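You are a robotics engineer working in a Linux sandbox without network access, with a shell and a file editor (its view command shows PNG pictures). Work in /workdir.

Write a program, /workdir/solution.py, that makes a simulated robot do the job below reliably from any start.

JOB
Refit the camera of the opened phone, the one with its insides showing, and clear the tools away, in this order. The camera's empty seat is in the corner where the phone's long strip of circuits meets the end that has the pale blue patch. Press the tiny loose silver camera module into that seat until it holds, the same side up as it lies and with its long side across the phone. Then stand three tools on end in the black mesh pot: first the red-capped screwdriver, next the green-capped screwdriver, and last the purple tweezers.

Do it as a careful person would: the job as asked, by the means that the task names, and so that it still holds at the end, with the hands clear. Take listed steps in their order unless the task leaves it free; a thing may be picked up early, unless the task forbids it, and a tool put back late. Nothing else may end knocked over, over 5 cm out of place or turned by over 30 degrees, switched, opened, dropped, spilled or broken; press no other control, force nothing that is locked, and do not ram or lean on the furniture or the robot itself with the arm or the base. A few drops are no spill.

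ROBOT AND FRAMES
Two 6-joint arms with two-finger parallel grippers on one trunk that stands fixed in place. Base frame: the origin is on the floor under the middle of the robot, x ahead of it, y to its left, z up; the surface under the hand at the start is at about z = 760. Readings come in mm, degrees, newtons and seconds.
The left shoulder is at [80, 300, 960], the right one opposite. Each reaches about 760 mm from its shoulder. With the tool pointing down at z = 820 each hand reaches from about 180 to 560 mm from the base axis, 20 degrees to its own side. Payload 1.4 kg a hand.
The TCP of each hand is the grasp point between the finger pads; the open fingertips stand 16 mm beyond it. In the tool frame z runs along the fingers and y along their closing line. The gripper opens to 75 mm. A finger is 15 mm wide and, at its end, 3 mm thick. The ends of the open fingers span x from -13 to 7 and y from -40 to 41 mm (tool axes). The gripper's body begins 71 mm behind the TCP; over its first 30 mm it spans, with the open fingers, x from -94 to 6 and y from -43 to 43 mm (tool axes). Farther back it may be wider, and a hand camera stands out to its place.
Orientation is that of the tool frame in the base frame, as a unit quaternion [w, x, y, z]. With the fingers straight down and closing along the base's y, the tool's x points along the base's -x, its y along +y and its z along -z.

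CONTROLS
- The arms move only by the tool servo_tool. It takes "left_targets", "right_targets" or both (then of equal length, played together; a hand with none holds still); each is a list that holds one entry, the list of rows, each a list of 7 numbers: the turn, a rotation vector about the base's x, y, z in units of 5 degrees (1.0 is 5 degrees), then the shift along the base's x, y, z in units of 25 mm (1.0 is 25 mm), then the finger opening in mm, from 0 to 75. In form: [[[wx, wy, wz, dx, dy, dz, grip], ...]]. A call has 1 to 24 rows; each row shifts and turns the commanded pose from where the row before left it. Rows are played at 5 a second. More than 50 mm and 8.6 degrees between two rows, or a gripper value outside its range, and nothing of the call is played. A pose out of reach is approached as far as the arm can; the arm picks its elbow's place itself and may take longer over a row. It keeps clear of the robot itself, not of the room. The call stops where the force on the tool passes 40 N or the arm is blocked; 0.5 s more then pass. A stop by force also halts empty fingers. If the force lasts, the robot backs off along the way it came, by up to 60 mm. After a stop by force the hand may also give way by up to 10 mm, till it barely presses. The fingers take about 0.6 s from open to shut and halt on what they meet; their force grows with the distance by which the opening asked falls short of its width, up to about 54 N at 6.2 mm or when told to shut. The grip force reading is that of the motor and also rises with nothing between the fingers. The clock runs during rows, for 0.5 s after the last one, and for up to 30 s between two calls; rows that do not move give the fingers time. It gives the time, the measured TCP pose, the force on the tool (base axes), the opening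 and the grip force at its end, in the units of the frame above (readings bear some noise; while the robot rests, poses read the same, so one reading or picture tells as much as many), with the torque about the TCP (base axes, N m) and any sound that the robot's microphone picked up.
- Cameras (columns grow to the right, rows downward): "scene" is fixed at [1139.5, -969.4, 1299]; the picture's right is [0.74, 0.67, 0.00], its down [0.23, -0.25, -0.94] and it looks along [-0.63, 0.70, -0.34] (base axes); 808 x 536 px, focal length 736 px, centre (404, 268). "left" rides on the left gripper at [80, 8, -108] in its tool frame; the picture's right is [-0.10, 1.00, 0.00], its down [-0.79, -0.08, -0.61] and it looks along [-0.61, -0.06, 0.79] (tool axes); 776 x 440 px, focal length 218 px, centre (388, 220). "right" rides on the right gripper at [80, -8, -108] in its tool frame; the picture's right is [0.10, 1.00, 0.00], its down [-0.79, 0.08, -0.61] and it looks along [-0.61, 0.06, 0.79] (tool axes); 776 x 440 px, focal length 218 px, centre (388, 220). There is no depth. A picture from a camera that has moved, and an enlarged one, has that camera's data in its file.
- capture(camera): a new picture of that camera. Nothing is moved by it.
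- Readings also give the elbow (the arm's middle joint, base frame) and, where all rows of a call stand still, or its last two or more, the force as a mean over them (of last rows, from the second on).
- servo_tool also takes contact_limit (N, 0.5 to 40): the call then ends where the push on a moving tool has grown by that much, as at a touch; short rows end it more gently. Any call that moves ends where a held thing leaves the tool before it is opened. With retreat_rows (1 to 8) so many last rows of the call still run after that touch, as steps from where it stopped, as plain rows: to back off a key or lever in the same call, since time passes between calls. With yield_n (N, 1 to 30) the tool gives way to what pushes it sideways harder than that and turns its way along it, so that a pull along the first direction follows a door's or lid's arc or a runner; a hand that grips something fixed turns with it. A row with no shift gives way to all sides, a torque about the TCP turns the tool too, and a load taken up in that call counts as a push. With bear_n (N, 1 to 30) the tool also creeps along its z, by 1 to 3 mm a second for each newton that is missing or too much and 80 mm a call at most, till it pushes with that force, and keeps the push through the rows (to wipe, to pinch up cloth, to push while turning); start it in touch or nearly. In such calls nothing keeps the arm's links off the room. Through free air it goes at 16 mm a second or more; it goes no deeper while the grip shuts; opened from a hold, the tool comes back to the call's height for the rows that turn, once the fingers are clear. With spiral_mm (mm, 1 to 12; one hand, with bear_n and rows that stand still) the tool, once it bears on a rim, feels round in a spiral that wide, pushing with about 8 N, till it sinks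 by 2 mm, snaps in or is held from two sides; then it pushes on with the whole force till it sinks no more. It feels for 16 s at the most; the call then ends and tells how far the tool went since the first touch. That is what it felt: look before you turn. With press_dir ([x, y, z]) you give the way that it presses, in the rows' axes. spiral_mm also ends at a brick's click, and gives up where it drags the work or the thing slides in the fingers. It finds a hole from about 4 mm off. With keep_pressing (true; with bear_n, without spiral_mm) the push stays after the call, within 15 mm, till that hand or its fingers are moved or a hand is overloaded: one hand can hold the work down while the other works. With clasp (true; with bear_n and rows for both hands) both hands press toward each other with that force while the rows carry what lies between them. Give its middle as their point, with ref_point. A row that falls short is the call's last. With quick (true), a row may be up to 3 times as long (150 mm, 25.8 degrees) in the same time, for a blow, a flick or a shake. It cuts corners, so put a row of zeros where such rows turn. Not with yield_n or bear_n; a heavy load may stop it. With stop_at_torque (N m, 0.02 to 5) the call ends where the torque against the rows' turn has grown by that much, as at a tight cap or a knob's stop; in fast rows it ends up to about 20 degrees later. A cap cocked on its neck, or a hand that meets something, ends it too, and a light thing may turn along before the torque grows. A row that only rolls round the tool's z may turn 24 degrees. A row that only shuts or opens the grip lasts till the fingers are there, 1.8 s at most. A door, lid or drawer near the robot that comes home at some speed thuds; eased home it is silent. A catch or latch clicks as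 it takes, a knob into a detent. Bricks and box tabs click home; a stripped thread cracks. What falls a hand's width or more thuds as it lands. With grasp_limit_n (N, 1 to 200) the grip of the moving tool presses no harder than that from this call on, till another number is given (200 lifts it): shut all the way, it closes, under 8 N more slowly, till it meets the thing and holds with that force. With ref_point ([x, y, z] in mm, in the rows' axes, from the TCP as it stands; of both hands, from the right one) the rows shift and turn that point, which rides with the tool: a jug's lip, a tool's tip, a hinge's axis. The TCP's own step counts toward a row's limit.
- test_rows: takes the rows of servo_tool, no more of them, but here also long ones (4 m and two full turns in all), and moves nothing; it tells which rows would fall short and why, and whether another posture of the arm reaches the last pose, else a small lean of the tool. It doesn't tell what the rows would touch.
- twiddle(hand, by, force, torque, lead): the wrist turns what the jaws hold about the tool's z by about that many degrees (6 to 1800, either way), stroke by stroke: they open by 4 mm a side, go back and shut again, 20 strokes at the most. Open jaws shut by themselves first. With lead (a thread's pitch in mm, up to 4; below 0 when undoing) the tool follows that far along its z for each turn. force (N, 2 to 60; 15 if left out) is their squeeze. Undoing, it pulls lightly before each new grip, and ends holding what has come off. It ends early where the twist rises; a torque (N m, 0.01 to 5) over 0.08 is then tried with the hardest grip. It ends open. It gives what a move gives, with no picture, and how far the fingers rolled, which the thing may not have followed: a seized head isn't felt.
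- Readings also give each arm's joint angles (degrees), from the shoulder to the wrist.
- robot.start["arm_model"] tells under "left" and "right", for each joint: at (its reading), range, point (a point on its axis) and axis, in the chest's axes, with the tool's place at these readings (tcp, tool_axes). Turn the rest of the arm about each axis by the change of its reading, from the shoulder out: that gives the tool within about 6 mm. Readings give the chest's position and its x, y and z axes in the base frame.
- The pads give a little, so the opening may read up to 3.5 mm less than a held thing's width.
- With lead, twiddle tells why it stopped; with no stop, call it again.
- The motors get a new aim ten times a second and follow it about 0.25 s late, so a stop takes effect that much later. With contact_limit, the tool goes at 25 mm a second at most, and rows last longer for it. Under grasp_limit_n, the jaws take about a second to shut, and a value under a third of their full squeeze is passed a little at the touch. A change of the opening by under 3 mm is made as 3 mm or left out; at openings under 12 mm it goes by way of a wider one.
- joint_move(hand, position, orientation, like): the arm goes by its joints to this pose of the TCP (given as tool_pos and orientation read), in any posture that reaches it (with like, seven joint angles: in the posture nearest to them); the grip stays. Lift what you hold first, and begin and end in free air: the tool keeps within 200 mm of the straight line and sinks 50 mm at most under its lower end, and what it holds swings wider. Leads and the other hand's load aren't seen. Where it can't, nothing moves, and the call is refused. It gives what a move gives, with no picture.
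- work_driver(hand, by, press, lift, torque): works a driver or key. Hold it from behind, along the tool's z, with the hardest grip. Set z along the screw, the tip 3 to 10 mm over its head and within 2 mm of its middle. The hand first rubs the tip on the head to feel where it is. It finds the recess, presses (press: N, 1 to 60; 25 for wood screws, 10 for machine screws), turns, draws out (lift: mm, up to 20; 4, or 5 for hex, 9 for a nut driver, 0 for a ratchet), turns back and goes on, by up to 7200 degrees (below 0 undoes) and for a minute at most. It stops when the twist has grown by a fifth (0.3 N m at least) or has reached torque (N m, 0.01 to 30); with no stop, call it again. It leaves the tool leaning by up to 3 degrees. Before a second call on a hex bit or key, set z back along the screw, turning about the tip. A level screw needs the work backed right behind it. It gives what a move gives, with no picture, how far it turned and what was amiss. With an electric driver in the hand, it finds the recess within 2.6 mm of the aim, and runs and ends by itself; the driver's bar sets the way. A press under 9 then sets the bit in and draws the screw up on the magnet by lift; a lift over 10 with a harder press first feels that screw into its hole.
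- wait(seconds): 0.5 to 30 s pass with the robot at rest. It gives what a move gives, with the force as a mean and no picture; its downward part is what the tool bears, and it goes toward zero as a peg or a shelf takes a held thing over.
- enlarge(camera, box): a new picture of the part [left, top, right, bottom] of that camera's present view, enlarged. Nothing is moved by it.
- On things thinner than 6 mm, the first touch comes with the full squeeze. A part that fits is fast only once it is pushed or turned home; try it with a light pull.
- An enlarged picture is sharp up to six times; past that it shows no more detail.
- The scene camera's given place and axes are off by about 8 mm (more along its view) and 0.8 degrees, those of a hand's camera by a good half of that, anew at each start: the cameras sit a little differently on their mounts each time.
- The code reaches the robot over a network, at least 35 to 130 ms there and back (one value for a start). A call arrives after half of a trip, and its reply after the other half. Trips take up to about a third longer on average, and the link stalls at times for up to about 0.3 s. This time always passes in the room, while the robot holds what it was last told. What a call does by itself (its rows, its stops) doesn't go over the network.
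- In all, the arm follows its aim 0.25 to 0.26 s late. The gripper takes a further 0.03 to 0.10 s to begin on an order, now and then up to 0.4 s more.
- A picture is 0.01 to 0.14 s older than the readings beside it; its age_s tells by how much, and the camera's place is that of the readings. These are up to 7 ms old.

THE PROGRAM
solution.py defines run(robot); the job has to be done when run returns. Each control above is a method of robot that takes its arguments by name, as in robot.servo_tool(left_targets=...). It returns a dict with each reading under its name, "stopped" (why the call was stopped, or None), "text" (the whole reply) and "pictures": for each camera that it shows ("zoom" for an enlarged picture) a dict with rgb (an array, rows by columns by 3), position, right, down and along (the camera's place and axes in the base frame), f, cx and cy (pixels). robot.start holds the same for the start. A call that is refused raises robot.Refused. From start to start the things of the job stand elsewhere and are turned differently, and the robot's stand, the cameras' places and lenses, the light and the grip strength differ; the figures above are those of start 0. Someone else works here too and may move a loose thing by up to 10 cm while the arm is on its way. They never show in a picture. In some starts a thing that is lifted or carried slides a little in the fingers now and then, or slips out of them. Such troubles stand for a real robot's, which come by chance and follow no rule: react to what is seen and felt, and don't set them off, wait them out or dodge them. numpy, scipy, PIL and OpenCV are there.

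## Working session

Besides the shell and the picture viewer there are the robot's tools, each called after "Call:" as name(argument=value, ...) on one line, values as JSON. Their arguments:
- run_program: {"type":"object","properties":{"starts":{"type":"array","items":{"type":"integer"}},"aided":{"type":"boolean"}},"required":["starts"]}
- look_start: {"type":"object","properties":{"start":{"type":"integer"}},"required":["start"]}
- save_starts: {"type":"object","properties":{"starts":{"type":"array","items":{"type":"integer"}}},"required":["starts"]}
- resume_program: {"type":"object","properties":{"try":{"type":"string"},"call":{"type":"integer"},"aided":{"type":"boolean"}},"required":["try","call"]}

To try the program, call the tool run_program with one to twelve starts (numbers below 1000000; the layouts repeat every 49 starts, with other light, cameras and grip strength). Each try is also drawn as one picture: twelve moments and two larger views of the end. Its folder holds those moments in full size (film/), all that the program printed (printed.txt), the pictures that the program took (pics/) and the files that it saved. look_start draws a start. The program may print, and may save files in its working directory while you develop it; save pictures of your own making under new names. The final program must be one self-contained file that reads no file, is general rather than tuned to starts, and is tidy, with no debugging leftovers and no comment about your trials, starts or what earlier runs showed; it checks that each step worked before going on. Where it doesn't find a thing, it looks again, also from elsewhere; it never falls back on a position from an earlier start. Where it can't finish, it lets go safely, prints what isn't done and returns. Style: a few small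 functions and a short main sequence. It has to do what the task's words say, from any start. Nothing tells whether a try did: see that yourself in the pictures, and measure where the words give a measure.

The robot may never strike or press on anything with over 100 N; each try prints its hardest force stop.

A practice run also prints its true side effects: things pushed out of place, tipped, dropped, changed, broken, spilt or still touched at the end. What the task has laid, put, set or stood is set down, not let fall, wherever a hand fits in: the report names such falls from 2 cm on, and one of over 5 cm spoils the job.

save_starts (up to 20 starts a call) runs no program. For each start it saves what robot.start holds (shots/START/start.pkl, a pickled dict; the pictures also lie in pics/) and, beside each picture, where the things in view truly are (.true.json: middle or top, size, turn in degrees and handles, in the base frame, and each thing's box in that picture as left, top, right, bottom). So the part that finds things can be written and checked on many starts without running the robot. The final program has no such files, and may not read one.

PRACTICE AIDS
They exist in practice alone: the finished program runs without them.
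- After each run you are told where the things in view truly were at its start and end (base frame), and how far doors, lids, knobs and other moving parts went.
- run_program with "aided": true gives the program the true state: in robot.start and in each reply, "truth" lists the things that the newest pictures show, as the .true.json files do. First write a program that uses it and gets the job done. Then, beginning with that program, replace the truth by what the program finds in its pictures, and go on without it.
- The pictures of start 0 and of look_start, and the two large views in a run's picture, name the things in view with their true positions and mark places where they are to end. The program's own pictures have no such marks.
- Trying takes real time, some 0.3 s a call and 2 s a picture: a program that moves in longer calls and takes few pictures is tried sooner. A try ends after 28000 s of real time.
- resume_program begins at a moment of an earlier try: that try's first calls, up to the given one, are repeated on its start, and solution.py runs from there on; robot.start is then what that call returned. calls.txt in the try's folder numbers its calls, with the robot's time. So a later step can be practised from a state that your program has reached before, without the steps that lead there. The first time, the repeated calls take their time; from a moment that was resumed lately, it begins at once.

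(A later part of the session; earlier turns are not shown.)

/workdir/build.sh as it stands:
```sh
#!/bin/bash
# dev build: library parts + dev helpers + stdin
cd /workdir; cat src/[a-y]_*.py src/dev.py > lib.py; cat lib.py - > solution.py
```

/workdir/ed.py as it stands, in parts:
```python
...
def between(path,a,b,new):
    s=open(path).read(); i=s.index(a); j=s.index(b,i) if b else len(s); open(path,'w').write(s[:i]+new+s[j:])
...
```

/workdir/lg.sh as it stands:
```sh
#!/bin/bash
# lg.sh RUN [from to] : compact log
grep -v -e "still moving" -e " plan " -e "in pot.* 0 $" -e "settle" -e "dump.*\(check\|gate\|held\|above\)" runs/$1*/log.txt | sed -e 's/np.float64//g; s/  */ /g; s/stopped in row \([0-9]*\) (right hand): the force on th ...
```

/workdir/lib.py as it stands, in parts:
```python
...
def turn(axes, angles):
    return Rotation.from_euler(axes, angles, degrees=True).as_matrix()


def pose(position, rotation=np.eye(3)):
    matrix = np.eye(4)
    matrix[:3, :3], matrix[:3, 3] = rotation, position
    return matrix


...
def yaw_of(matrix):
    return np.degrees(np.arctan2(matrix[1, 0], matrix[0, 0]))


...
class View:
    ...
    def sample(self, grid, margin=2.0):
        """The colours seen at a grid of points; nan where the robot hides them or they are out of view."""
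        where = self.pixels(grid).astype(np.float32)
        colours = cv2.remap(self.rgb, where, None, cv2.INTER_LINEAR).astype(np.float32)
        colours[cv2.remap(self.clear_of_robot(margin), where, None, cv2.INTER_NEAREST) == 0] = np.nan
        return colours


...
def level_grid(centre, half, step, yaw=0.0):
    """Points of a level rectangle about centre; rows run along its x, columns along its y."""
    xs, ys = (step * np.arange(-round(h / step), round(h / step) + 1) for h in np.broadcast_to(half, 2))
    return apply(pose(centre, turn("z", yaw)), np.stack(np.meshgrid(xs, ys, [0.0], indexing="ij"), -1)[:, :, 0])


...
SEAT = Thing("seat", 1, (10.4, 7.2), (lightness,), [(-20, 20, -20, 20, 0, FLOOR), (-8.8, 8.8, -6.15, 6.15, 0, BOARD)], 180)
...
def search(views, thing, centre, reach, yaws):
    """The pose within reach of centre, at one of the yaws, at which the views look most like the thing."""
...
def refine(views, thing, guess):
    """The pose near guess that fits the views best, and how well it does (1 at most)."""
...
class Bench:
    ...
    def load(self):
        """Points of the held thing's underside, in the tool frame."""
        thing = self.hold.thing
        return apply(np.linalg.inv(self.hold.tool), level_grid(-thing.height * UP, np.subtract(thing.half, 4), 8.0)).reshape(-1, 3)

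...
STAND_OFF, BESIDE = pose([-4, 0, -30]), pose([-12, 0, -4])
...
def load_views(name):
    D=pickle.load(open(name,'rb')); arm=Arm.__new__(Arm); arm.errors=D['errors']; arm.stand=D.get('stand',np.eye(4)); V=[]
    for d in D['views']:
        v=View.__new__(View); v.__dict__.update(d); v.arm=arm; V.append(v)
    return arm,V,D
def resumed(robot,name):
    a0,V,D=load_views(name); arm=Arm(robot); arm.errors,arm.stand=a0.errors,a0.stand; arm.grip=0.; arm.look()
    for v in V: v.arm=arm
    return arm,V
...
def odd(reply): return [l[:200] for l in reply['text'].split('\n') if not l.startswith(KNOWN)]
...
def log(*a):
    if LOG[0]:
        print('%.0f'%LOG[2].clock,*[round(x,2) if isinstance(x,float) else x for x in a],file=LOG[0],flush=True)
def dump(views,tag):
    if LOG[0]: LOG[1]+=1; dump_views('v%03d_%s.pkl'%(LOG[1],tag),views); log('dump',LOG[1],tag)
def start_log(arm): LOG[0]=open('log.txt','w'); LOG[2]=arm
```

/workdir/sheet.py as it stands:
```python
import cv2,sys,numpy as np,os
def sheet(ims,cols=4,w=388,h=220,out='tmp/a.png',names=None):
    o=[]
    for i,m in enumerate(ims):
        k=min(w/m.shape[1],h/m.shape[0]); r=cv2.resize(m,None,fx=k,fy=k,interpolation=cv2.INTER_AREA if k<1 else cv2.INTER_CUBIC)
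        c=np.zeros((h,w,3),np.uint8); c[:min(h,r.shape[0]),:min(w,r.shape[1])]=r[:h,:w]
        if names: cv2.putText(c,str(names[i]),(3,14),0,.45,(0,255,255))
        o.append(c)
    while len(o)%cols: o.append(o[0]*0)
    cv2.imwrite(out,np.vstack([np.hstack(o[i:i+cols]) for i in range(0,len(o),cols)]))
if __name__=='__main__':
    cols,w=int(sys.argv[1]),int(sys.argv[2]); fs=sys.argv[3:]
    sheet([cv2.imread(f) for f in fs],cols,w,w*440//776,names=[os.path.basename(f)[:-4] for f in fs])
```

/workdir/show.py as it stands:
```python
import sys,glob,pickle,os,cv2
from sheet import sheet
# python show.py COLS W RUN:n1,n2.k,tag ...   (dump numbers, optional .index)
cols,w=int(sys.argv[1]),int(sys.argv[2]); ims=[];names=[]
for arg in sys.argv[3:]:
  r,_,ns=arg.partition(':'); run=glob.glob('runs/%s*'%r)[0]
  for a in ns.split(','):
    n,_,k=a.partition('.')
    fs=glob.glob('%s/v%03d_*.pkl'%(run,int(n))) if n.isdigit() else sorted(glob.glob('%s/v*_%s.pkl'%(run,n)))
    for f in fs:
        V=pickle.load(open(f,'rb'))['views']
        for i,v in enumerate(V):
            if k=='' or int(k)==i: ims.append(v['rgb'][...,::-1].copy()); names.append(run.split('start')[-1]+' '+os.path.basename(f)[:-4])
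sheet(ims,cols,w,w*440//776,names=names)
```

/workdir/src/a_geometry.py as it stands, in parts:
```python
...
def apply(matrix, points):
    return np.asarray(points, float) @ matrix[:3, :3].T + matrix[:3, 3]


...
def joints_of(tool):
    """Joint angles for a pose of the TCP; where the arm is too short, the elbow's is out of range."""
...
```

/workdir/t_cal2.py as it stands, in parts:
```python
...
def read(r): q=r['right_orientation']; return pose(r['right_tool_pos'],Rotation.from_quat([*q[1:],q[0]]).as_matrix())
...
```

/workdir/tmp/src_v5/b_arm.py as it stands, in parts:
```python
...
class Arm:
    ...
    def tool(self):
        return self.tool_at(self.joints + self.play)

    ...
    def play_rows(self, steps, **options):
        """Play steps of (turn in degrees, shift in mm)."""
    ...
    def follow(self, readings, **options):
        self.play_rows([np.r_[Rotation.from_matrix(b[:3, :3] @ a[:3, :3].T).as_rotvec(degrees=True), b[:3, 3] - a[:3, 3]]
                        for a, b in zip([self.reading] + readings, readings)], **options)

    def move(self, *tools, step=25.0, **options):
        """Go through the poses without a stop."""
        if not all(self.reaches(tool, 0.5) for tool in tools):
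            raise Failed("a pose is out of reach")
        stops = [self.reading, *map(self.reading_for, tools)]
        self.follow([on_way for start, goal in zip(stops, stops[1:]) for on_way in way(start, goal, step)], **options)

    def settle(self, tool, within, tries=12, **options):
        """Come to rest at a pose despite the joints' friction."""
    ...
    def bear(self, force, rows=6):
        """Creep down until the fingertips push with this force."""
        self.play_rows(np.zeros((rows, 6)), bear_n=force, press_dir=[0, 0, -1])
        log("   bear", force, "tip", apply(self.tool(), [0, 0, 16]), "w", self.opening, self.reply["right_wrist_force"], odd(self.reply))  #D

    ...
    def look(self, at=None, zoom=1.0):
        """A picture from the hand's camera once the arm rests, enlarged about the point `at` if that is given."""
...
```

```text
Not done: refit the camera; stand the red-capped screwdriver in the pot; stand the green-capped screwdriver in the pot; stand the purple tweezers in the pot

start 239: the program ran to its end; ended at 526 s after 390 calls; force stops 0; side effects: none; picture: runs/026_start239/film.png
truly, at the start (base frame, mm): opened phone middle [351.0, -146.0, 763.0], turned 81.0 degrees; red-capped screwdriver middle [428.0, -267.0, 766.0], turned 87.0 degrees; pen pot middle [592.0, -186.0, 809.0], turned -179.0 degrees; green-capped screwdriver middle [432.0, -310.0, 766.0], turned 87.0 degrees; purple tweezers middle [553.0, -313.0, 766.0], turned 39.0 degrees; steel pry card middle [413.0, -310.0, 760.0], turned -138.0 degrees; green swivel cap middle [493.0, -302.0, 770.0], turned to -2.9 degrees (shut 0.0, open 360.0); red swivel cap middle [489.0, -259.0, 770.0], turned to -2.9 degrees (shut 0.0, open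 360.0); heating plate switch middle [413.0, -418.0, 780.0], turned to -11.0 degrees (shut -11.0, open 11.0); steel tweezers leg middle [498.0, -329.0, 763.0], turned to -0.0 degrees (shut 0.0, open 1.0); steel tweezers middle [493.0, -325.0, 763.0], turned -154.0 degrees; purple tweezers leg middle [549.0, -313.0, 766.0], turned to -0.0 degrees (shut 0.0, open 1.0); opened phone side key middle [307.0, -180.0, 764.0], slid to -0.0 (shut 0.0, open 1.0); camera module middle [490.0, -170.0, 761.0], turned -82.0 degrees; tape roll middle [566.0, -370.0, 770.0], turned -160.0 degrees; bubble wrap middle [582.0, -366.0, 761.0], its own corners [[533.0, -314.0, 761.0], [527.0, -410.0, 761.0], [631.0, -418.0, 761.0], [637.0, -322.0, 761.0]], 100% lying open
truly, at the end (base frame, mm): opened phone middle [351.0, -146.0, 763.0], turned 81.0 degrees; red-capped screwdriver middle [605.0, -188.0, 813.0], turned -34.0 degrees; pen pot middle [594.0, -185.0, 809.0], turned -179.0 degrees; green-capped screwdriver middle [592.0, -197.0, 813.0], turned -26.0 degrees; purple tweezers middle [594.0, -187.0, 817.0], turned -180.0 degrees; steel pry card middle [413.0, -310.0, 760.0], turned -138.0 degrees; heating plate switch middle [413.0, -418.0, 780.0], turned to -11.0 degrees (shut -11.0, open 11.0); camera module middle [322.0, -211.0, 763.0], turned -99.0 degrees; steel tweezers leg middle [498.0, -329.0, 763.0], turned to -0.0 degrees (shut 0.0, open 1.0); steel tweezers middle [493.0, -325.0, 763.0], turned -154.0 degrees; opened phone side key middle [307.0, -180.0, 764.0], slid to -0.0 (shut 0.0, open 1.0); white phone middle [456.0, 79.0, 765.0], turned -85.0 degrees; yellowed phone case middle [456.0, 79.0, 765.0], turned -85.0 degrees; tape roll middle [567.0, -370.0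, 770.0], turned -161.0 degrees; purple tweezers leg middle [596.0, -189.0, 818.0], turned to 0.0 degrees (shut 0.0, open 1.0); green swivel cap middle [626.0, -201.0, 865.0], turned to 25.0 degrees (shut 0.0, open 360.0)
truly, parts that move: green swivel cap turns from 0 (shut) to 360 (open) degrees: -2.9 at the start, -3.2 to 25.3 on the way, 25 at the end; red swivel cap turns from 0 (shut) to 360 (open) degrees: -2.9 at the start, -3 to 6.6 on the way, 2.9 at the end; heating plate switch turns from -11 (shut) to 11 (open) degrees: -11 at the start, -11 to -11 on the way, -11 at the end; steel tweezers leg turns from 0 (shut) to 1 (open) degrees: -0 at the start, -0 to -0 on the way, -0 at the end; purple tweezers leg turns from 0 (shut) to 1 (open) degrees: -0 at the start, -0 to 1.1 on the way, 0 at the end; opened phone side key slides from 0 (shut) to 1 (open) mm: -0 at the start, -0 to -0 on the way, -0 at the end; heating plate dial turns from 0 (shut) to 240 (open) degrees: 0 at the start, 0 to 0 on the way, 0 at the end; white phone side key slides from 0 (shut) to 1 (open) mm: -0 at the start, -0 to -0 on the way, -0 at the end
the purple tweezers is not where it should be
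The job is done.

start 241: the program ran to its end; ended at 873 s after 623 calls; force stops 0; side effects: none; picture: runs/026_start241/film.png
truly, at the start (base frame, mm): opened phone middle [431.0, -103.0, 763.0], turned -7.0 degrees; red-capped screwdriver middle [428.0, -267.0, 766.0], turned 87.0 degrees; pen pot middle [585.0, -161.0, 809.0], turned 127.0 degrees; green-capped screwdriver middle [432.0, -310.0, 766.0], turned 87.0 degrees; purple tweezers middle [553.0, -313.0, 766.0], turned 39.0 degrees; steel pry card middle [413.0, -310.0, 760.0], turned -138.0 degrees; green swivel cap middle [493.0, -302.0, 770.0], turned to -2.9 degrees (shut 0.0, open 360.0); red swivel cap middle [489.0, -259.0, 770.0], turned to -2.9 degrees (shut 0.0, open 360.0); heating plate switch middle [413.0, -418.0, 780.0], turned to -11.0 degrees (shut -11.0, open 11.0); steel tweezers leg middle [498.0, -329.0, 763.0], turned to -0.0 degrees (shut 0.0, open 1.0); steel tweezers middle [493.0, -325.0, 763.0], turned -154.0 degrees; purple tweezers leg middle [549.0, -313.0, 766.0], turned to -0.0 degrees (shut 0.0, open 1.0); camera module middle [490.0, -170.0, 761.0], turned -82.0 degrees; tape roll middle [566.0, -370.0, 770.0], turned -160.0 degrees; bubble wrap middle [582.0, -366.0, 761.0], its own corners [[533.0, -314.0, 761.0], [527.0, -410.0, 761.0], [631.0, -418.0, 761.0], [637.0, -322.0, 761.0]], 100% lying open; screen heating plate middle [511.0, -494.0, 771.0], turned -93.0 degrees
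truly, at the end (base frame, mm): opened phone middle [434.0, -105.0, 763.0], turned -8.0 degrees; red-capped screwdriver middle [428.0, -267.0, 766.0], turned 87.0 degrees; pen pot middle [585.0, -161.0, 809.0], turned 127.0 degrees; green-capped screwdriver middle [432.0, -310.0, 766.0], turned 87.0 degrees; purple tweezers middle [553.0, -313.0, 766.0], turned 39.0 degrees; steel pry card middle [413.0, -310.0, 760.0], turned -138.0 degrees; green swivel cap middle [493.0, -302.0, 770.0], turned to -2.9 degrees (shut 0.0, open 360.0); heating plate switch middle [413.0, -418.0, 780.0], turned to -11.0 degrees (shut -11.0, open 11.0); red swivel cap middle [489.0, -259.0, 770.0], turned to -2.9 degrees (shut 0.0, open 360.0); steel tweezers leg middle [498.0, -329.0, 763.0], turned to -0.0 degrees (shut 0.0, open 1.0); steel tweezers middle [493.0, -325.0, 763.0], turned -154.0 degrees; purple tweezers leg middle [549.0, -313.0, 766.0], turned to -0.0 degrees (shut 0.0, open 1.0); white phone middle [456.0, 79.0, 765.0], turned -85.0 degrees; yellowed phone case middle [456.0, 79.0, 765.0], turned -85.0 degrees; tape roll middle [566.0, -370.0, 770.0], turned -160.0 degrees; bubble wrap middle [582.0, -366.0, 761.0], its own corners [[533.0, -314.0, 761.0], [527.0, -410.0, 761.0], [631.0, -418.0, 761.0], [637.0, -322.0, 761.0]], 100% lying open
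truly, parts that move: green swivel cap turns from 0 (shut) to 360 (open) degrees: -2.9 at the start, -2.9 to -2.9 on the way, -2.9 at the end; red swivel cap turns from 0 (shut) to 360 (open) degrees: -2.9 at the start, -2.9 to -2.9 on the way, -2.9 at the end; heating plate switch turns from -11 (shut) to 11 (open) degrees: -11 at the start, -11 to -11 on the way, -11 at the end; steel tweezers leg turns from 0 (shut) to 1 (open) degrees: -0 at the start, -0 to -0 on the way, -0 at the end; purple tweezers leg turns from 0 (shut) to 1 (open) degrees: -0 at the start, -0 to -0 on the way, -0 at the end; heating plate dial turns from 0 (shut) to 240 (open) degrees: 0 at the start, 0 to 0 on the way, 0 at the end; white phone side key slides from 0 (shut) to 1 (open) mm: -0 at the start, -0 to -0 on the way, -0 at the end; cracked black phone side key slides from 0 (shut) to 1 (open) mm: -0 at the start, -0 to -0 on the way, -0 at the end
stopped in row 2 (right hand): the held thing left the tool
the camera module has not snapped in
the camera module has not snapped in
the camera module has not snapped in
the camera module has not snapped in
the camera module has not snapped in
the camera module has not snapped in
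the camera module has not snapped in
the camera module has not snapped in
the camera module has not snapped in
the camera module has not snapped in
the camera module has not snapped in
the camera module has not snapped in
Not done: refit the camera; stand the red-capped screwdriver in the pot; stand the green-capped screwdriver in the pot; stand the purple tweezers in the pot

start 243: the program ran to its end; ended at 438 s after 320 calls; force stops 0; side effects: none; picture: runs/026_start243/film.png
truly, at the start (base frame, mm): opened phone middle [381.0, -189.0, 763.0], turned 177.0 degrees; red-capped screwdriver middle [428.0, -267.0, 766.0], turned 87.0 degrees; pen pot middle [586.0, -152.0, 809.0], turned -174.0 degrees; green-capped screwdriver middle [432.0, -310.0, 766.0], turned 87.0 degrees; purple tweezers middle [376.0, -376.0, 764.0], turned 173.0 degrees; steel pry card middle [413.0, -310.0, 760.0], turned -138.0 degrees; purple tweezers leg middle [378.0, -379.0, 764.0], turned to -0.0 degrees (shut 0.0, open 1.0); green swivel cap middle [493.0, -302.0, 770.0], turned to -2.9 degrees (shut 0.0, open 360.0); red swivel cap middle [489.0, -259.0, 770.0], turned to -2.9 degrees (shut 0.0, open 360.0); heating plate switch middle [413.0, -418.0, 780.0], turned to -11.0 degrees (shut -11.0, open 11.0); steel tweezers leg middle [498.0, -329.0, 763.0], turned to -0.0 degrees (shut 0.0, open 1.0); steel tweezers middle [493.0, -325.0, 763.0], turned -154.0 degrees; camera module middle [490.0, -170.0, 761.0], turned -82.0 degrees; tape roll middle [566.0, -370.0, 770.0], turned -160.0 degrees; bubble wrap middle [582.0, -366.0, 761.0], its own corners [[533.0, -314.0, 761.0], [527.0, -410.0, 761.0], [630.0, -418.0, 761.0], [637.0, -322.0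, 761.0]], 100% lying open; screen heating plate middle [511.0, -494.0, 771.0], turned -93.0 degrees
truly, at the end (base frame, mm): opened phone middle [381.0, -189.0, 763.0], turned 177.0 degrees; red-capped screwdriver middle [592.0, -133.0, 820.0], turned -2.0 degrees; pen pot middle [587.0, -152.0, 809.0], turned -174.0 degrees; green-capped screwdriver middle [590.0, -148.0, 813.0], turned 11.0 degrees; purple tweezers middle [584.0, -153.0, 819.0], turned -162.0 degrees; steel pry card middle [413.0, -309.0, 760.0], turned -138.0 degrees; opened phone side key middle [420.0, -228.0, 764.0], slid to -0.0 (shut 0.0, open 1.0); heating plate switch middle [413.0, -418.0, 780.0], turned to -11.0 degrees (shut -11.0, open 11.0); camera module middle [449.0, -210.0, 763.0], turned -2.0 degrees; steel tweezers leg middle [498.0, -329.0, 763.0], turned to -0.0 degrees (shut 0.0, open 1.0); steel tweezers middle [493.0, -325.0, 763.0], turned -154.0 degrees; white phone middle [456.0, 79.0, 765.0], turned -85.0 degrees; yellowed phone case middle [456.0, 79.0, 765.0], turned -85.0 degrees; tape roll middle [566.0, -370.0, 770.0], turned -160.0 degrees; bubble wrap middle [582.0, -366.0, 761.0], its own corners [[533.0, -314.0, 761.0], [527.0, -410.0, 761.0], [630.0, -418.0, 761.0], [637.0, -322.0, 761.0]], 100% lying open; heating plate dial middle [414.0, -541.0, 788.0], turned to 0.0 degrees (shut 0.0, open 240.0)
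truly, parts that move: purple tweezers leg turns from 0 (shut) to 1 (open) degrees: -0 at the start, -0 to -0 on the way, -0 at the end; green swivel cap turns from 0 (shut) to 360 (open) degrees: -2.9 at the start, -4.4 to -2.4 on the way, -4.4 at the end; red swivel cap turns from 0 (shut) to 360 (open) degrees: -2.9 at the start, -2.9 to 6.2 on the way, 6.2 at the end; heating plate switch turns from -11 (shut) to 11 (open) degrees: -11 at the start, -11 to -11 on the way, -11 at the end; steel tweezers leg turns from 0 (shut) to 1 (open) degrees: -0 at the start, -0 to -0 on the way, -0 at the end; heating plate dial turns from 0 (shut) to 240 (open) degrees: 0 at the start, 0 to 0 on the way, 0 at the end; white phone side key slides from 0 (shut) to 1 (open) mm: -0 at the start, -0 to -0 on the way, -0 at the end; opened phone side key slides from 0 (shut) to 1 (open) mm: -0 at the start, -0 to -0 on the way, -0 at the end
The job is done.
```

```bash
cd /workdir; F='grep -v -e step -e dump -e foot -e bared'; ./lg.sh 026_start238 80 200 | $F; echo; ./lg.sh 026_start241 80 300 | $F
```

```text
87 find pot [ 600.03 -184.56 766. ] yaw 0.9 0.9
87 find phone [ 399.7 -140.22 763. ] yaw -91.6 0.69
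87 find module [ 490.79 -169.98 763. ] yaw 8.7 0.84
87 module in seat [ 72.87 -94.74 0. ] yaw 10.3
87 grip [-0. 0.81 14.1 ] yaw 90.0 (0, 10, 16, 28) goal [420.54 -73.27 772. ] yaw 178.4 True
102 confirm camera module [1.21 0.32 0. ] yaw -0.6 0.98
107 bear 3 tip [ 489.55 -171.35 761.84] w 28.1 [-3.0, -0.6, 4.9] []
107 touch [-2.41 0.13 0.49]
110 shut [ 4.6 1.14 -0.2 ] 15.8
110 carry 788.0 [420.83 -62.96 792.62] yaw -91.6 via [488.98 -96.05] [451.6 -73.27]
117 TROUBLE stopped in row 11 (right hand): the held thing left the tool [] [ 502.64 -114.74 818.54] yaw 145.7 0.0
138 find pot [ 599.47 -183.67 766. ] yaw 1.1 0.91
138 find phone [ 400.03 -140.36 763. ] yaw -91.5 0.71
138 find module [ 497.97 -327. 763. ] yaw 26.2 0.45
147 seek module [387.88 -1.63 765. ] yaw 2.3 0.58
152 seek module [ 570.46 -112.19 765. ] yaw 98.8 0.53
157 seek module [ 542.42 -307.75 765. ] yaw 31.0 0.62
161 seek module [379.13 -85.47 765. ] yaw 177.7 0.59
166 seek module [ 560.66 -173.97 765. ] yaw 75.4 0.58
166 TROUBLE the camera module is not to be seen [] [ 491.85 -166.79 895.68] yaw -158.4 0.0
186 find pot [ 599.82 -184.53 766. ] yaw 3.6 0.88
186 find phone [ 399.81 -139.7 763. ] yaw -91.5 0.71
186 find module [ 496.81 -327.71 763. ] yaw 24.9 0.47
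196 seek module [379.55 -26.89 765. ] yaw 90.2 0.58

88 find pot [ 572.15 -157.74 766. ] yaw 3.7 0.9
88 find phone [419.2 -99.74 763. ] yaw -7.5 0.76
88 find module [ 477.2 -166.46 763. ] yaw 8.1 0.84
88 module in seat [ -77.6 -133.7 0. ] yaw -74.4
88 grip [ 0. 0. 13.] yaw 90.0 (0, 0, 16, 28) goal [354.75 -72.11 772. ] yaw 82.5 True
102 confirm camera module [0.2 0.07 0. ] yaw -0.5 0.94
107 bear 3 tip [ 476.75 -165.14 757.87] w 27.8 [-1.9, -0.9, 4.5] []
107 touch [-0.47 1.24 -2.13]
110 shut [2.69 0.63 0.25] 16.0
110 carry 775.0 [366.65 -73.67 791. ] yaw 172.5 via [ 351.99 -170.04] [ 318.27 -102.95]
123 TROUBLE stopped in row 2 (right hand): the held thing left the tool [] [367.22 -75.23 791.92] yaw 172.4 0.0
146 find pot [ 571.71 -157.54 766. ] yaw 0.5 0.91
146 find phone [ 418.72 -100.4 763. ] yaw -7.7 0.75
146 find module [ 476.75 -326.77 763. ] yaw 24.2 0.48
154 seek module [370.88 -73.24 765. ] yaw 81.9 0.97
154 module in seat [ 0.68 -16.52 4.5 ] yaw -0.3
154 grip [ 0. 0. 13.] yaw 90.0 (0, 0, 16, 24) goal [ 400. -180. 763.] yaw 82.0 False
167 confirm camera module [ 0.48 -0.28 0. ] yaw -0.1 0.94
173 bear 3 tip [369.85 -73.97 762.42] w 23.8 [-2.9, -2.5, 5.3] []
173 touch [-0.98 -0.17 -2.08]
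175 shut [0.55 1.65 0.22] 16.0
175 carry 775.0 [ 400. -180. 773.92] yaw 172.0 via [ 395.18 -178.4 ] [ 387.27 -170.72]
187 bear 3 tip [ 399.07 -180.88 757.49] w 16.0 [-5.0, -1.0, 4.2] []
187 touch [-0.6 -0.84 -0.43]
210 find pot [ 572.56 -157.19 766. ] yaw -0.3 0.9
210 find phone [ 419.24 -100.59 763. ] yaw -7.5 0.76
210 find module [ 399.1 -182.29 763. ] yaw 81.8 0.81
210 module in seat [-102.64 -58.23 0. ] yaw -0.7
210 grip [ 0. 0. 13.] yaw 90.0 (0, 0, 16, 28) goal [354.81 -72.92 772. ] yaw 82.5 True
221 confirm camera module [-0.13 0.05 0. ] yaw 0.2 0.98
227 bear 3 tip [ 399.96 -181.25 757.85] w 29.0 [-1.9, -0.8, 4.6] []
227 touch [ 1.17 1.27 -2.16]
230 shut [0.63 0.87 0.25] 16.0
230 carry 775.0 [366.7 -74.49 791. ] yaw 172.5 via [ 325.46 -139.51] [310.74 -95.32]
239 confirm seat [-2.02 -1.38 0. ] yaw 0.8 0.66
239 confirm camera module [0.24 0.49 0. ] yaw -0.9 0.92
249 drop miss [-0.69 -0.39 -0.86] dir [-0.99 0.1 ]
253 confirm camera module [-0.45 -0.54 0. ] yaw 0.6 0.97
253 module in seat [-0.45 -0.54 3. ] yaw 0.6
253 press [356.39 -75.6 780. ] yaw -96.0 0
264 confirm camera module [1.01 1.26 0. ] yaw 0.1 0.99
270 bear 3 tip [354.95 -74.1 763.36] w 0.2 [-3.5, -2.3, 4.3] []
270 touch [-0.15 0.53 -0.64]
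272 bear 10 tip [355.37 -74.09 761.47] w 0.2 [-3.6, -0.8, 10.7] []
275 bear 18 tip [356.18 -74.79 760.4 ] w 0.4 [-5.2, -2.0, 18.0] []
277 bear 30 tip [356.35 -74.79 758.91] w 0.4 [-5.8, -1.3, 28.9] []
280 bear 1 tip [356.45 -74.68 761.74] w 0.4 [3.8, 5.1, 8.0] []
282 TROUBLE the camera module has not snapped in [] [355.7 -73.05 808.51] yaw -96.0 0.2
```

```bash
cd /workdir && F='grep -v -e step -e dump -e foot -e bared -e lowered'; ./lg.sh 026_start200 200 600 | $F
```

```text
202 shut [ 1.92 -0.02 -0.1 ] 16.1
202 carry 775.0 [ 295.99 -155.4 791. ] yaw -145.6 via [ 352.25 -187.29] [ 322.84 -166.61]
209 confirm seat [-0.96 1. 0. ] yaw 0.5 0.76
209 confirm camera module [-0.02 -1.04 0. ] yaw -0.3 0.96
213 drop miss [-0.09 -0.56 -0.5 ] dir [-0.82 -0.58]
218 confirm camera module [-0.63 -1.94 0. ] yaw -0.4 0.97
218 module in seat [-0.63 -1.94 3. ] yaw -0.4
218 press [ 287.76 -162.94 780. ] yaw 124.5 0
231 confirm camera module [-0.31 -0.1 0. ] yaw -0.2 0.94
237 bear 3 tip [ 287.07 -161.97 762.15] w 0.0 [-2.0, -0.6, 5.0] []
237 touch [-0.55 1.3 -1.85]
240 bear 10 tip [ 285.19 -161.61 760.36] w 0.0 [-3.0, -2.6, 12.3] ['heard: snap']
242 bear 18 tip [ 284.68 -161.04 759.61] w 0.0 [-4.9, -4.4, 20.0] []
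245 bear 1 tip [ 284.51 -161.29 760.6 ] w 0.0 [-1.2, -2.2, 5.7] []
248 confirm camera module [1.49 1.98 0. ] yaw 0.1 0.95
272 find pot [ 649.61 -176.4 766. ] yaw -10.0 0.9
272 find red [ 428.39 -266.78 767. ] yaw -172.7 0.78
272 grip [-30. -0. 9.] yaw -0.0 (-30, 0, 9.5, 22) goal [ 655.4 -169.04 835.56] yaw -128.2 True
283 confirm red [-0.17 0.32 0. ] yaw 0.7 0.7
287 bear 3 tip [ 455.58 -263.37 758.54] w 22.0 [-4.0, 0.3, 4.5] []
287 touch [-2.42 -0.48 -1.46]
290 shut [ 0.36 -0.73 -0.38] 6.6
298 above [ 0. 0. 100.89]
337 find pot [ 648.56 -177.39 766. ] yaw -25.0 0.9
337 in pot red 1370 [ 668.33 -140.15 878.01]
363 find pot [ 648.28 -177.25 766. ] yaw -2.3 0.9
363 in pot red 1841 [ 671.61 -140.51 876.21]
363 find green [ 431.91 -310.45 767. ] yaw -174.6 0.69
363 grip [-30. -0. 9.] yaw -0.0 (-30, 0, 9.5, 22) goal [ 656.54 -181.67 841.56] yaw 151.8 True
373 confirm green [-1.1 -0.49 0. ] yaw 1.0 0.61
378 bear 3 tip [ 462.92 -306.79 758.23] w 20.6 [-2.6, -0.4, 3.9] []
378 touch [ 0.4 -0.28 -1.78]
381 shut [0.23 0.27 0.65] 6.6
392 above [ 0. 0. 133.89]
432 find pot [ 646.98 -177.68 766. ] yaw -3.6 0.89
432 in pot red 1280 [ 665.73 -141.42 878.79]
432 in pot green 774 [ 676.23 -197.25 865.13]
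454 find pot [ 647.03 -177.98 766. ] yaw -0.5 0.89
454 in pot red 1600 [ 666.58 -141.81 878.17]
454 in pot green 944 [ 673.47 -197.87 866.55]
454 find purple tweezers [ 399.18 -369.65 765. ] yaw -176.8 0.85
454 grip [-30. -0. 11.] yaw -0.0 (-30, 0, 15, 27) goal [ 649.37 -178.32 841.56] yaw 171.7 True
464 confirm purple tweezers [-1.72 0.83 0. ] yaw 0.7 0.9
469 bear 3 tip [ 430.56 -368.32 757.76] w 26.9 [-5.8, 1.4, 5.1] []
469 touch [-0.09 0.06 -2.24]
472 shut [ 0.32 -0.06 0.48] 13.3
475 TROUBLE stopped in row 5 (right hand): the held thing left the tool [] [ 428.5 -368.27 842.32] yaw -176.4 0.0
498 find pot [ 647.24 -177.24 766. ] yaw -4.1 0.91
498 in pot red 1604 [ 668.38 -139.73 877.26]
498 in pot green 812 [ 675.31 -197.31 865.49]
498 find purple tweezers [ 395.11 -343.52 765. ] yaw -171.0 0.78
498 grip [-30. -0. 11.] yaw -0.0 (-30, 0, 15, 27) goal [ 656.41 -175.32 841.56] yaw -168.2 True
509 confirm purple tweezers [-3.5 0.43 0. ] yaw 2.4 0.81
515 bear 3 tip [ 427.16 -336.72 758.08] w 26.9 [-2.0, -0.5, 3.9] []
515 touch [-0.62 0.74 -1.92]
517 shut [ 0.35 -0.63 0.39] 7.7
526 above [ 0. 0. 133.34]
564 find pot [ 646.25 -177.46 766. ] yaw -1.9 0.89
564 in pot red 587 [ 659.35 -148.49 883.04]
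564 in pot green 399 [ 670.65 -200.72 866.53]
564 in pot purple tweezers 838 [ 669.4 -182.82 856.36]
```

```bash
cd /workdir && ls runs/026_start241/ | grep pkl | head -30 | tr '\n' ' '; python show.py 3 430 026_start241:confirm >/dev/null; python - <<'E'
import glob,pickle,cv2
from sheet import sheet
fs=sorted(glob.glob('runs/026_start241/v*_confirm.pkl'))[3:12]
sheet([pickle.load(open(f,'rb'))['views'][0]['rgb'][...,::-1].copy() for f in fs],3,500,284,names=[f[-16:-12] for f in fs])
E
./lg.sh 026_start241 280 480 | grep -v -e step -e dump -e foot -e bared
```

```text
v001_survey.pkl v002_over.pkl v003_scene.pkl v004_scene.pkl v005_confirm.pkl v006_scene.pkl v007_over.pkl v008_scene.pkl v009_seek.pkl v010_scene.pkl v011_confirm.pkl v012_scene.pkl v013_over.pkl v014_scene.pkl v015_scene.pkl v016_confirm.pkl v017_scene.pkl v018_confirm.pkl v019_confirm.pkl v020_confirm.pkl v021_confirm.pkl v022_over.pkl v023_scene.pkl v024_seek.pkl v025_confirm.pkl v026_over.pkl v027_scene.pkl v028_seek.pkl v029_confirm.pkl v030_over.pkl 280 bear 1 tip [356.45 -74.68 761.74] w 0.4 [3.8, 5.1, 8.0] []
282 TROUBLE the camera module has not snapped in [] [355.7 -73.05 808.51] yaw -96.0 0.2
305 find pot [ 571.45 -158. 766. ] yaw 0.9 0.91
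305 find phone [ 419.7 -101.19 763. ] yaw -7.6 0.73
305 find module [ 483.45 -323.37 763. ] yaw 24.9 0.46
310 seek module [356.26 -76.28 765. ] yaw 84.1 0.97
310 module in seat [-2.5 -1.39 1.5 ] yaw 1.7
310 press [356.33 -76.14 780.5 ] yaw -95.8 0
316 confirm camera module [0.7 0.92 0. ] yaw -0.1 0.98
321 bear 3 tip [355.44 -76.62 762.35] w 0.2 [-2.9, -3.3, 4.4] []
321 touch [ 0.15 -1.08 -2.15]
324 bear 10 tip [355.68 -76.95 761.77] w 0.2 [-4.1, -3.3, 10.3] []
326 bear 18 tip [356.05 -77.57 760.44] w 0.2 [-5.5, -4.6, 18.6] []
329 bear 30 tip [356.55 -77.33 758.66] w 0.2 [-5.9, -3.0, 29.5] []
332 bear 1 tip [356.43 -77.4 761.96] w 0.2 [1.1, 3.1, 7.5] []
334 TROUBLE the camera module has not snapped in [] [356.43 -71.91 809.9 ] yaw -95.7 0.2
356 find pot [ 571.64 -157.73 766. ] yaw -0.4 0.9
356 find phone [ 419.77 -101.53 763. ] yaw -7.5 0.73
356 find module [ 479.17 -325.29 763. ] yaw 24.0 0.44
362 seek module [356.22 -76.07 765. ] yaw 83.9 0.96
362 module in seat [-1.92 -1.28 1.5 ] yaw 1.2
362 press [356.34 -75.97 780.5 ] yaw -96.3 0
369 confirm camera module [0.65 0.35 0. ] yaw 0.2 0.99
374 bear 3 tip [355.66 -76. 762.38] w 0.2 [-3.0, -2.1, 4.2] []
374 touch [-0.23 -0.52 -2.13]
377 bear 10 tip [355.6 -76.05 761.48] w 0.2 [-4.6, -2.0, 11.4] []
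379 bear 18 tip [355.94 -76.74 760.54] w 0.2 [-6.1, -3.9, 17.7] []
382 bear 30 tip [356.97 -77.14 758.97] w 0.4 [-6.3, -2.7, 28.2] []
385 bear 1 tip [357.04 -77.07 761.86] w 0.4 [2.5, 3.9, 8.1] []
387 TROUBLE the camera module has not snapped in [] [354.62 -74.47 807.03] yaw -96.1 0.2
409 find pot [ 571.9 -157.78 766. ] yaw -0.5 0.91
409 find phone [ 419.73 -101.5 763. ] yaw -7.6 0.73
409 find module [ 481.16 -324.26 763. ] yaw 24.9 0.48
416 seek module [356.67 -75.51 765. ] yaw 83.1 0.94
416 module in seat [-1.48 -1.74 1.5 ] yaw 0.7
416 press [356.84 -75.48 780.5 ] yaw -96.9 0
423 confirm camera module [0.22 0.35 0. ] yaw 0.2 0.98
429 bear 3 tip [358.3 -74.09 762.48] w 0.2 [-2.4, -1.2, 3.9] []
429 touch [ 2.04 1.33 -2.03]
432 bear 10 tip [358.09 -74.28 761.64] w 0.2 [-5.0, -3.6, 10.5] []
434 bear 18 tip [358.84 -74.57 760.31] w 0.2 [-6.4, -4.0, 18.2] []
437 bear 30 tip [359.51 -75. 758.71] w 0.4 [-6.2, -2.0, 28.8] []
440 bear 1 tip [359.68 -74.82 761.6 ] w 0.4 [2.4, 3.4, 8.5] []
442 TROUBLE the camera module has not snapped in [] [355.57 -73.68 809.28] yaw -96.9 0.2
464 find pot [ 570.99 -157.28 766. ] yaw -1.1 0.9
464 find phone [ 419.64 -101.64 763. ] yaw -7.4 0.72
464 find module [ 479.6 -325.12 763. ] yaw 24.2 0.46
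472 seek module [356.64 -75.41 765. ] yaw 83.1 0.95
472 module in seat [-0.99 -1.78 1.5 ] yaw 0.5
472 press [356.69 -76.13 781.6 ] yaw -96.8 10
479 confirm camera module [-0.61 0.3 0. ] yaw 0.1 0.98
```

View /workdir/tmp/a.png

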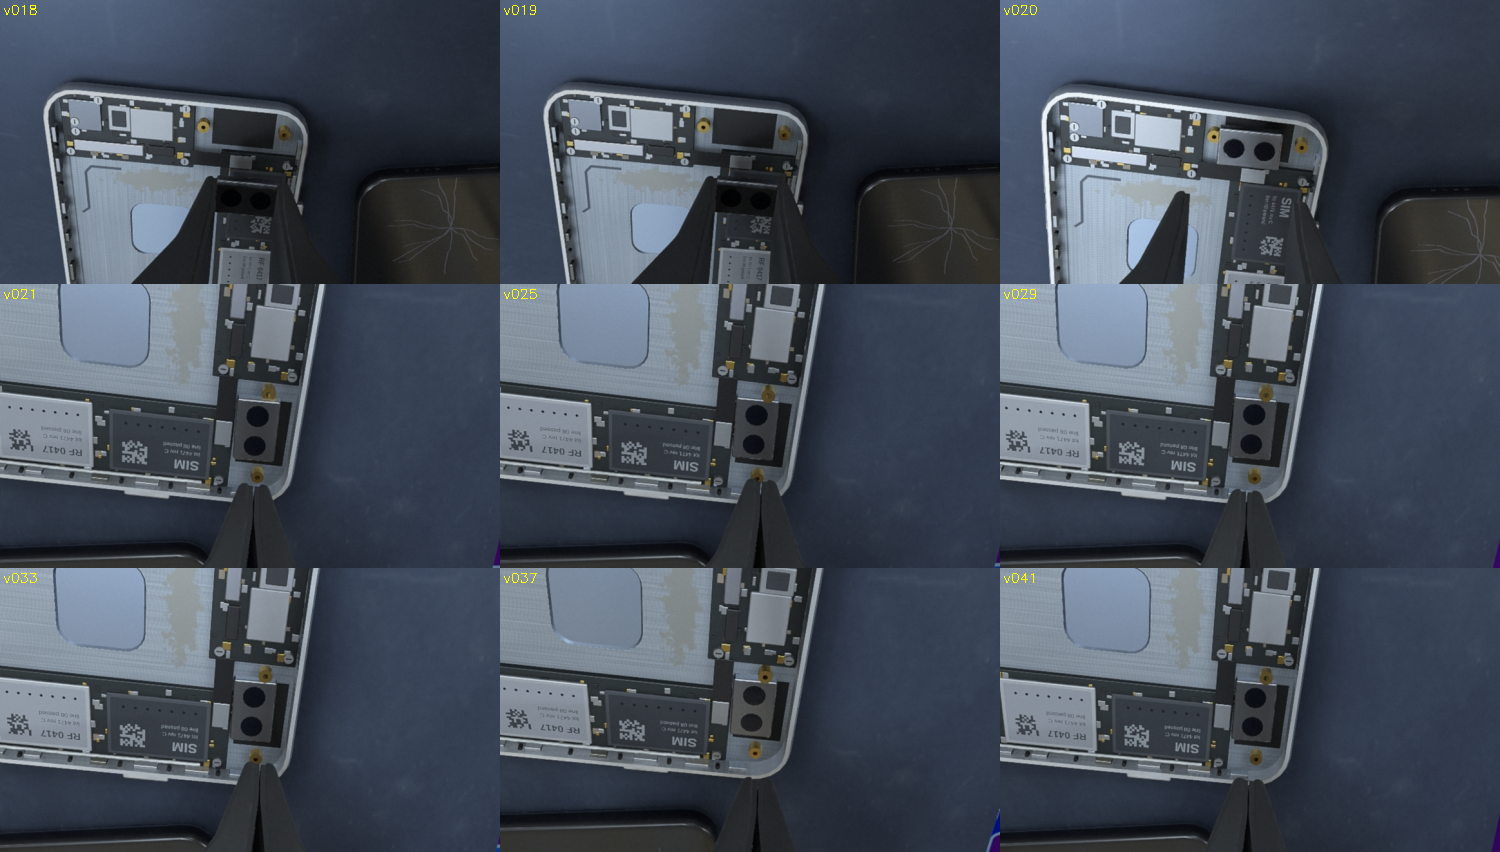

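```bash
cd /workdir && cat > t_seat2.py <<'E'
import glob,re,sys
from lib import *
from sheet import sheet
def cases(pat):
  for run in sorted(glob.glob(pat)):
    L=open(run+'/log.txt').read().split('\n'); goal=None
    for i,l in enumerate(L):
        m=re.search(r' grip .* goal \[(.*?)\] yaw (\S+) True',l)
        if m: goal=pose([float(x) for x in m.group(1).split()],turn('z',float(m.group(2))))
        if 'confirm seat' in l:
            n=int(L[i+1].split()[2]); arm,V,D=load_views(run+'/v%03d_confirm.pkl'%n)
            e=goal.copy(); e[2,3]=761
            yield run,n,V[0],e
if __name__=='__main__':
  ims=[];names=[]
  for run,n,v,e in cases(sys.argv[1]):
    p,s=refine([v],SEAT,search([v],SEAT,e[:3,3],6.,[yaw_of(e)]))
    im=np.nan_to_num(v.sample(level_grid(p[:3,3],(20,16),0.15,yaw_of(p)))).astype(np.uint8)[...,::-1].copy()
    im=np.uint8(255*(im/255.)**0.6)
    h,w=im.shape[:2]; cv2.rectangle(im,(int(w/2-6.15/.15),int(h/2-8.8/.15)),(int(w/2+6.15/.15),int(h/2+8.8/.15)),(0,255,0),1)
    ims.append(im); names.append('%s %.2f'%(run[-3:],s))
  sheet(ims,8,190,237,names=names)
E
python t_seat2.py 'runs/02[56]_*'
```

```text
(no output)
```

View /workdir/tmp/a.png

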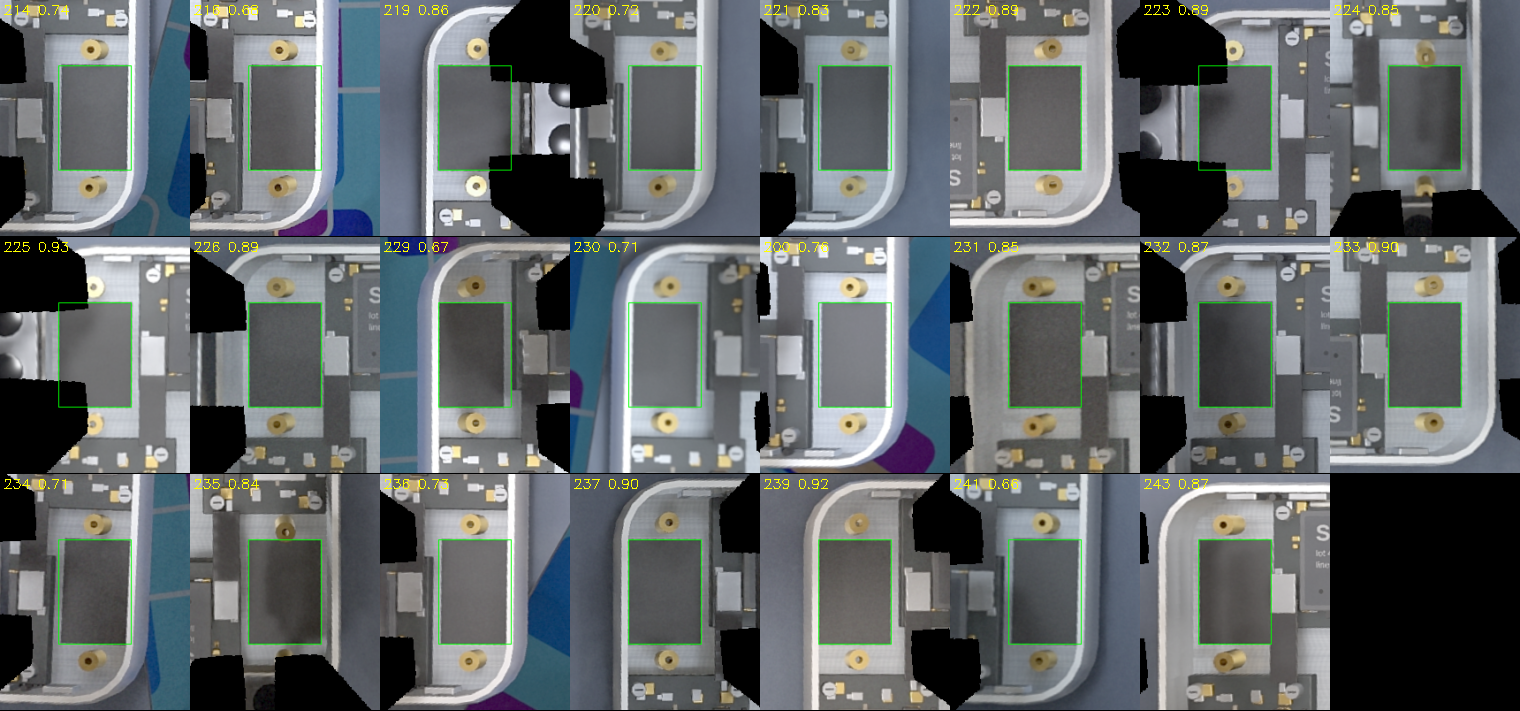

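```bash
cd /workdir
python - <<'E'
from ed import *
between(B,"    def follow(self, readings, **options):","    def move(self",'''    def follow(self, readings, **options):
        """Play a path, with a new call wherever the first joint turns back, so as to keep track of its play."""
        path = [self.reading, *readings]
        steps = [np.r_[Rotation.from_matrix(b[:3, :3] @ a[:3, :3].T).as_rotvec(degrees=True), b[:3, 3] - a[:3, 3]]
                 for a, b in zip(path, readings)]
        leftward = np.diff([joints_of(reading)[0] for reading in path]) > 0
        for leg in np.split(np.array(steps), np.flatnonzero(np.diff(leftward)) + 1):
            self.play_rows(leg, **options)

''')
E
cat ed.py; grep -n -A12 "def follow" src/b_arm.py; awk '$2>=266 && $2<=284' runs/026_start241/calls.txt
cat > tmp/exp2.txt <<'E'
def run(robot):
    arm,V=resumed(robot,'/workdir/runs/026_start241/v021_confirm.pkl'); start_log(arm)
    log('start',arm.tool()[:3,3])
    arm.play_rows(np.zeros((6,6)),bear_n=14,press_dir=[0,0,-1],spiral_mm=4)
    print(arm.clock,apply(arm.tool(),[0,0,16]),odd(arm.reply))
    arm.bear(1,12)
    arm.settle(arm.tool()@STAND_OFF,4.,5)
    dump([arm.look(np.array([355,-74,763.]),5)],'confirm')
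E
./build.sh < tmp/exp2.txt
```

```text
def sub(path,a,b):
    s=open(path).read(); assert s.count(a)==1,(path,s.count(a),a); open(path,'w').write(s.replace(a,b))
def between(path,a,b,new):
    s=open(path).read(); i=s.index(a); j=s.index(b,i) if b else len(s); open(path,'w').write(s[:i]+new+s[j:])
A,B,C,D,E,F='src/a_geometry.py','src/b_arm.py','src/c_calibrate.py','src/d_find.py','src/e_bench.py','src/f_job.py'
133:    def follow(self, readings, **options):
134-        """Play a path, with a new call wherever the first joint turns back, so as to keep track of its play."""
135-        path = [self.reading, *readings]
136-        steps = [np.r_[Rotation.from_matrix(b[:3, :3] @ a[:3, :3].T).as_rotvec(degrees=True), b[:3, 3] - a[:3, 3]]
137-                 for a, b in zip(path, readings)]
138-        leftward = np.diff([joints_of(reading)[0] for reading in path]) > 0
139-        for leg in np.split(np.array(steps), np.flatnonzero(np.diff(leftward)) + 1):
140-            self.play_rows(leg, **options)
141-
142-    def move(self, *tools, step=25.0, **options):
143-        """Go through the poses without a stop."""
144-        if not all(self.reaches(tool, 0.5) for tool in tools):
145-            raise Failed("a pose is out of reach")
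196 266.3 s servo_tool
197 267.1 s servo_tool
198 267.9 s servo_tool
199 269.6 s servo_tool
200 272.2 s servo_tool
201 274.8 s servo_tool
202 277.3 s servo_tool
203 280.3 s servo_tool
204 281.4 s servo_tool
205 282.4 s servo_tool
206 284.0 s servo_tool
```

Call:
resume_program(try="026_start241", call=200)

```text
start 241: the program crashed; ended at 296 s after 7 calls; force stops 0; side effects: none; picture: runs/027_start241/film.png
truly, at the start (base frame, mm): opened phone middle [431.0, -103.0, 763.0], turned -7.0 degrees; red-capped screwdriver middle [428.0, -267.0, 766.0], turned 87.0 degrees; pen pot middle [585.0, -161.0, 809.0], turned 127.0 degrees; green-capped screwdriver middle [432.0, -310.0, 766.0], turned 87.0 degrees; purple tweezers middle [553.0, -313.0, 766.0], turned 39.0 degrees; steel pry card middle [413.0, -310.0, 760.0], turned -138.0 degrees; green swivel cap middle [493.0, -302.0, 770.0], turned to -2.9 degrees (shut 0.0, open 360.0); red swivel cap middle [489.0, -259.0, 770.0], turned to -2.9 degrees (shut 0.0, open 360.0); heating plate switch middle [413.0, -418.0, 780.0], turned to -11.0 degrees (shut -11.0, open 11.0); steel tweezers leg middle [498.0, -329.0, 763.0], turned to -0.0 degrees (shut 0.0, open 1.0); steel tweezers middle [493.0, -325.0, 763.0], turned -154.0 degrees; purple tweezers leg middle [549.0, -313.0, 766.0], turned to -0.0 degrees (shut 0.0, open 1.0); camera module middle [490.0, -170.0, 761.0], turned -82.0 degrees; tape roll middle [566.0, -370.0, 770.0], turned -160.0 degrees; bubble wrap middle [582.0, -366.0, 761.0], its own corners [[533.0, -314.0, 761.0], [527.0, -410.0, 761.0], [631.0, -418.0, 761.0], [637.0, -322.0, 761.0]], 100% lying open; screen heating plate middle [511.0, -494.0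, 771.0], turned -93.0 degrees
truly, at the end (base frame, mm): opened phone middle [429.0, -104.0, 763.0], turned -7.0 degrees; red-capped screwdriver middle [428.0, -267.0, 766.0], turned 87.0 degrees; pen pot middle [585.0, -161.0, 809.0], turned 127.0 degrees; green-capped screwdriver middle [432.0, -310.0, 766.0], turned 87.0 degrees; purple tweezers middle [553.0, -313.0, 766.0], turned 39.0 degrees; camera module middle [365.0, -80.0, 763.0], turned -6.0 degrees; cracked black phone middle [455.0, -4.0, 764.0], turned -88.0 degrees; cracked black phone side key middle [492.0, -39.0, 764.0], slid to -0.0 (shut 0.0, open 1.0); white phone side key middle [495.0, 46.0, 765.0], slid to -0.0 (shut 0.0, open 1.0); white phone middle [456.0, 79.0, 765.0], turned -85.0 degrees; yellowed phone case middle [456.0, 79.0, 765.0], turned -85.0 degrees; red swivel cap middle [489.0, -259.0, 770.0], turned to -2.9 degrees (shut 0.0, open 360.0); steel pry card middle [413.0, -310.0, 760.0], turned -138.0 degrees; alcohol bottle middle [580.0, 73.0, 808.0], turned 14.0 degrees; lid middle [580.0, 73.0, 852.0], turned 14.0 degrees; green swivel cap middle [493.0, -302.0, 770.0], turned to -2.9 degrees (shut 0.0, open 360.0)
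truly, parts that move: green swivel cap turns from 0 (shut) to 360 (open) degrees: -2.9 at the start, -2.9 to -2.9 on the way, -2.9 at the end; red swivel cap turns from 0 (shut) to 360 (open) degrees: -2.9 at the start, -2.9 to -2.9 on the way, -2.9 at the end; heating plate switch turns from -11 (shut) to 11 (open) degrees: -11 at the start, -11 to -11 on the way, -11 at the end; steel tweezers leg turns from 0 (shut) to 1 (open) degrees: -0 at the start, -0 to -0 on the way, -0 at the end; purple tweezers leg turns from 0 (shut) to 1 (open) degrees: -0 at the start, -0 to -0 on the way, -0 at the end; heating plate dial turns from 0 (shut) to 240 (open) degrees: 0 at the start, 0 to 0 on the way, 0 at the end; white phone side key slides from 0 (shut) to 1 (open) mm: -0 at the start, -0 to -0 on the way, -0 at the end; cracked black phone side key slides from 0 (shut) to 1 (open) mm: -0 at the start, -0 to -0 on the way, -0 at the end
290.1 [355.93 -73.96 761.58] ['the right tool went since the first touch: [0.2, 0.3, 0.1]']
Traceback (most recent call last):
  File "solution.py", line 1067, in run
    dump([arm.look(np.array([355,-74,763.]),5)],'confirm')
          ~~~~~~~~^^^^^^^^^^^^^^^^^^^^^^^^^^^^
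  File "solution.py", line 316, in look
    whole = View(self, self.robot.start["pictures"]["right"])
                       ~~~~~~~~~~~~~~~~~~~~~~~~~~~~^^^^^^^^^
KeyError: 'right'
```

```bash
cd /workdir && cat > tmp/exp2.txt <<'E'
def run(robot):
    robot.start['pictures']=robot.capture(camera='right')['pictures']
    arm,V=resumed(robot,'/workdir/runs/026_start241/v021_confirm.pkl'); start_log(arm)
    t0=arm.tool(); by=np.array([-1.5,3,0.])
    for i in range(10):
        miss=(t0[:3,3]+by-arm.tool()[:3,3])*[1,1,0]
        if miss@by<1 or 'snap' in arm.heard: break
        arm.play_rows([np.r_[0,0,0,miss/3]]*3,bear_n=3,press_dir=[0,0,-1])
        print(arm.clock,arm.tool()[:3,3]-t0[:3,3],arm.reply['right_wrist_force'],odd(arm.reply))
    for f in (10,18):
        arm.bear(f,10); print(arm.tool()[:3,3]-t0[:3,3],odd(arm.reply))
    arm.bear(1,12)
    arm.settle(arm.tool()@STAND_OFF,4.,5)
    dump([arm.look(np.array([355,-74,763.]),5)],'confirm')
E
./build.sh < tmp/exp2.txt
```

```text
(no output)
```

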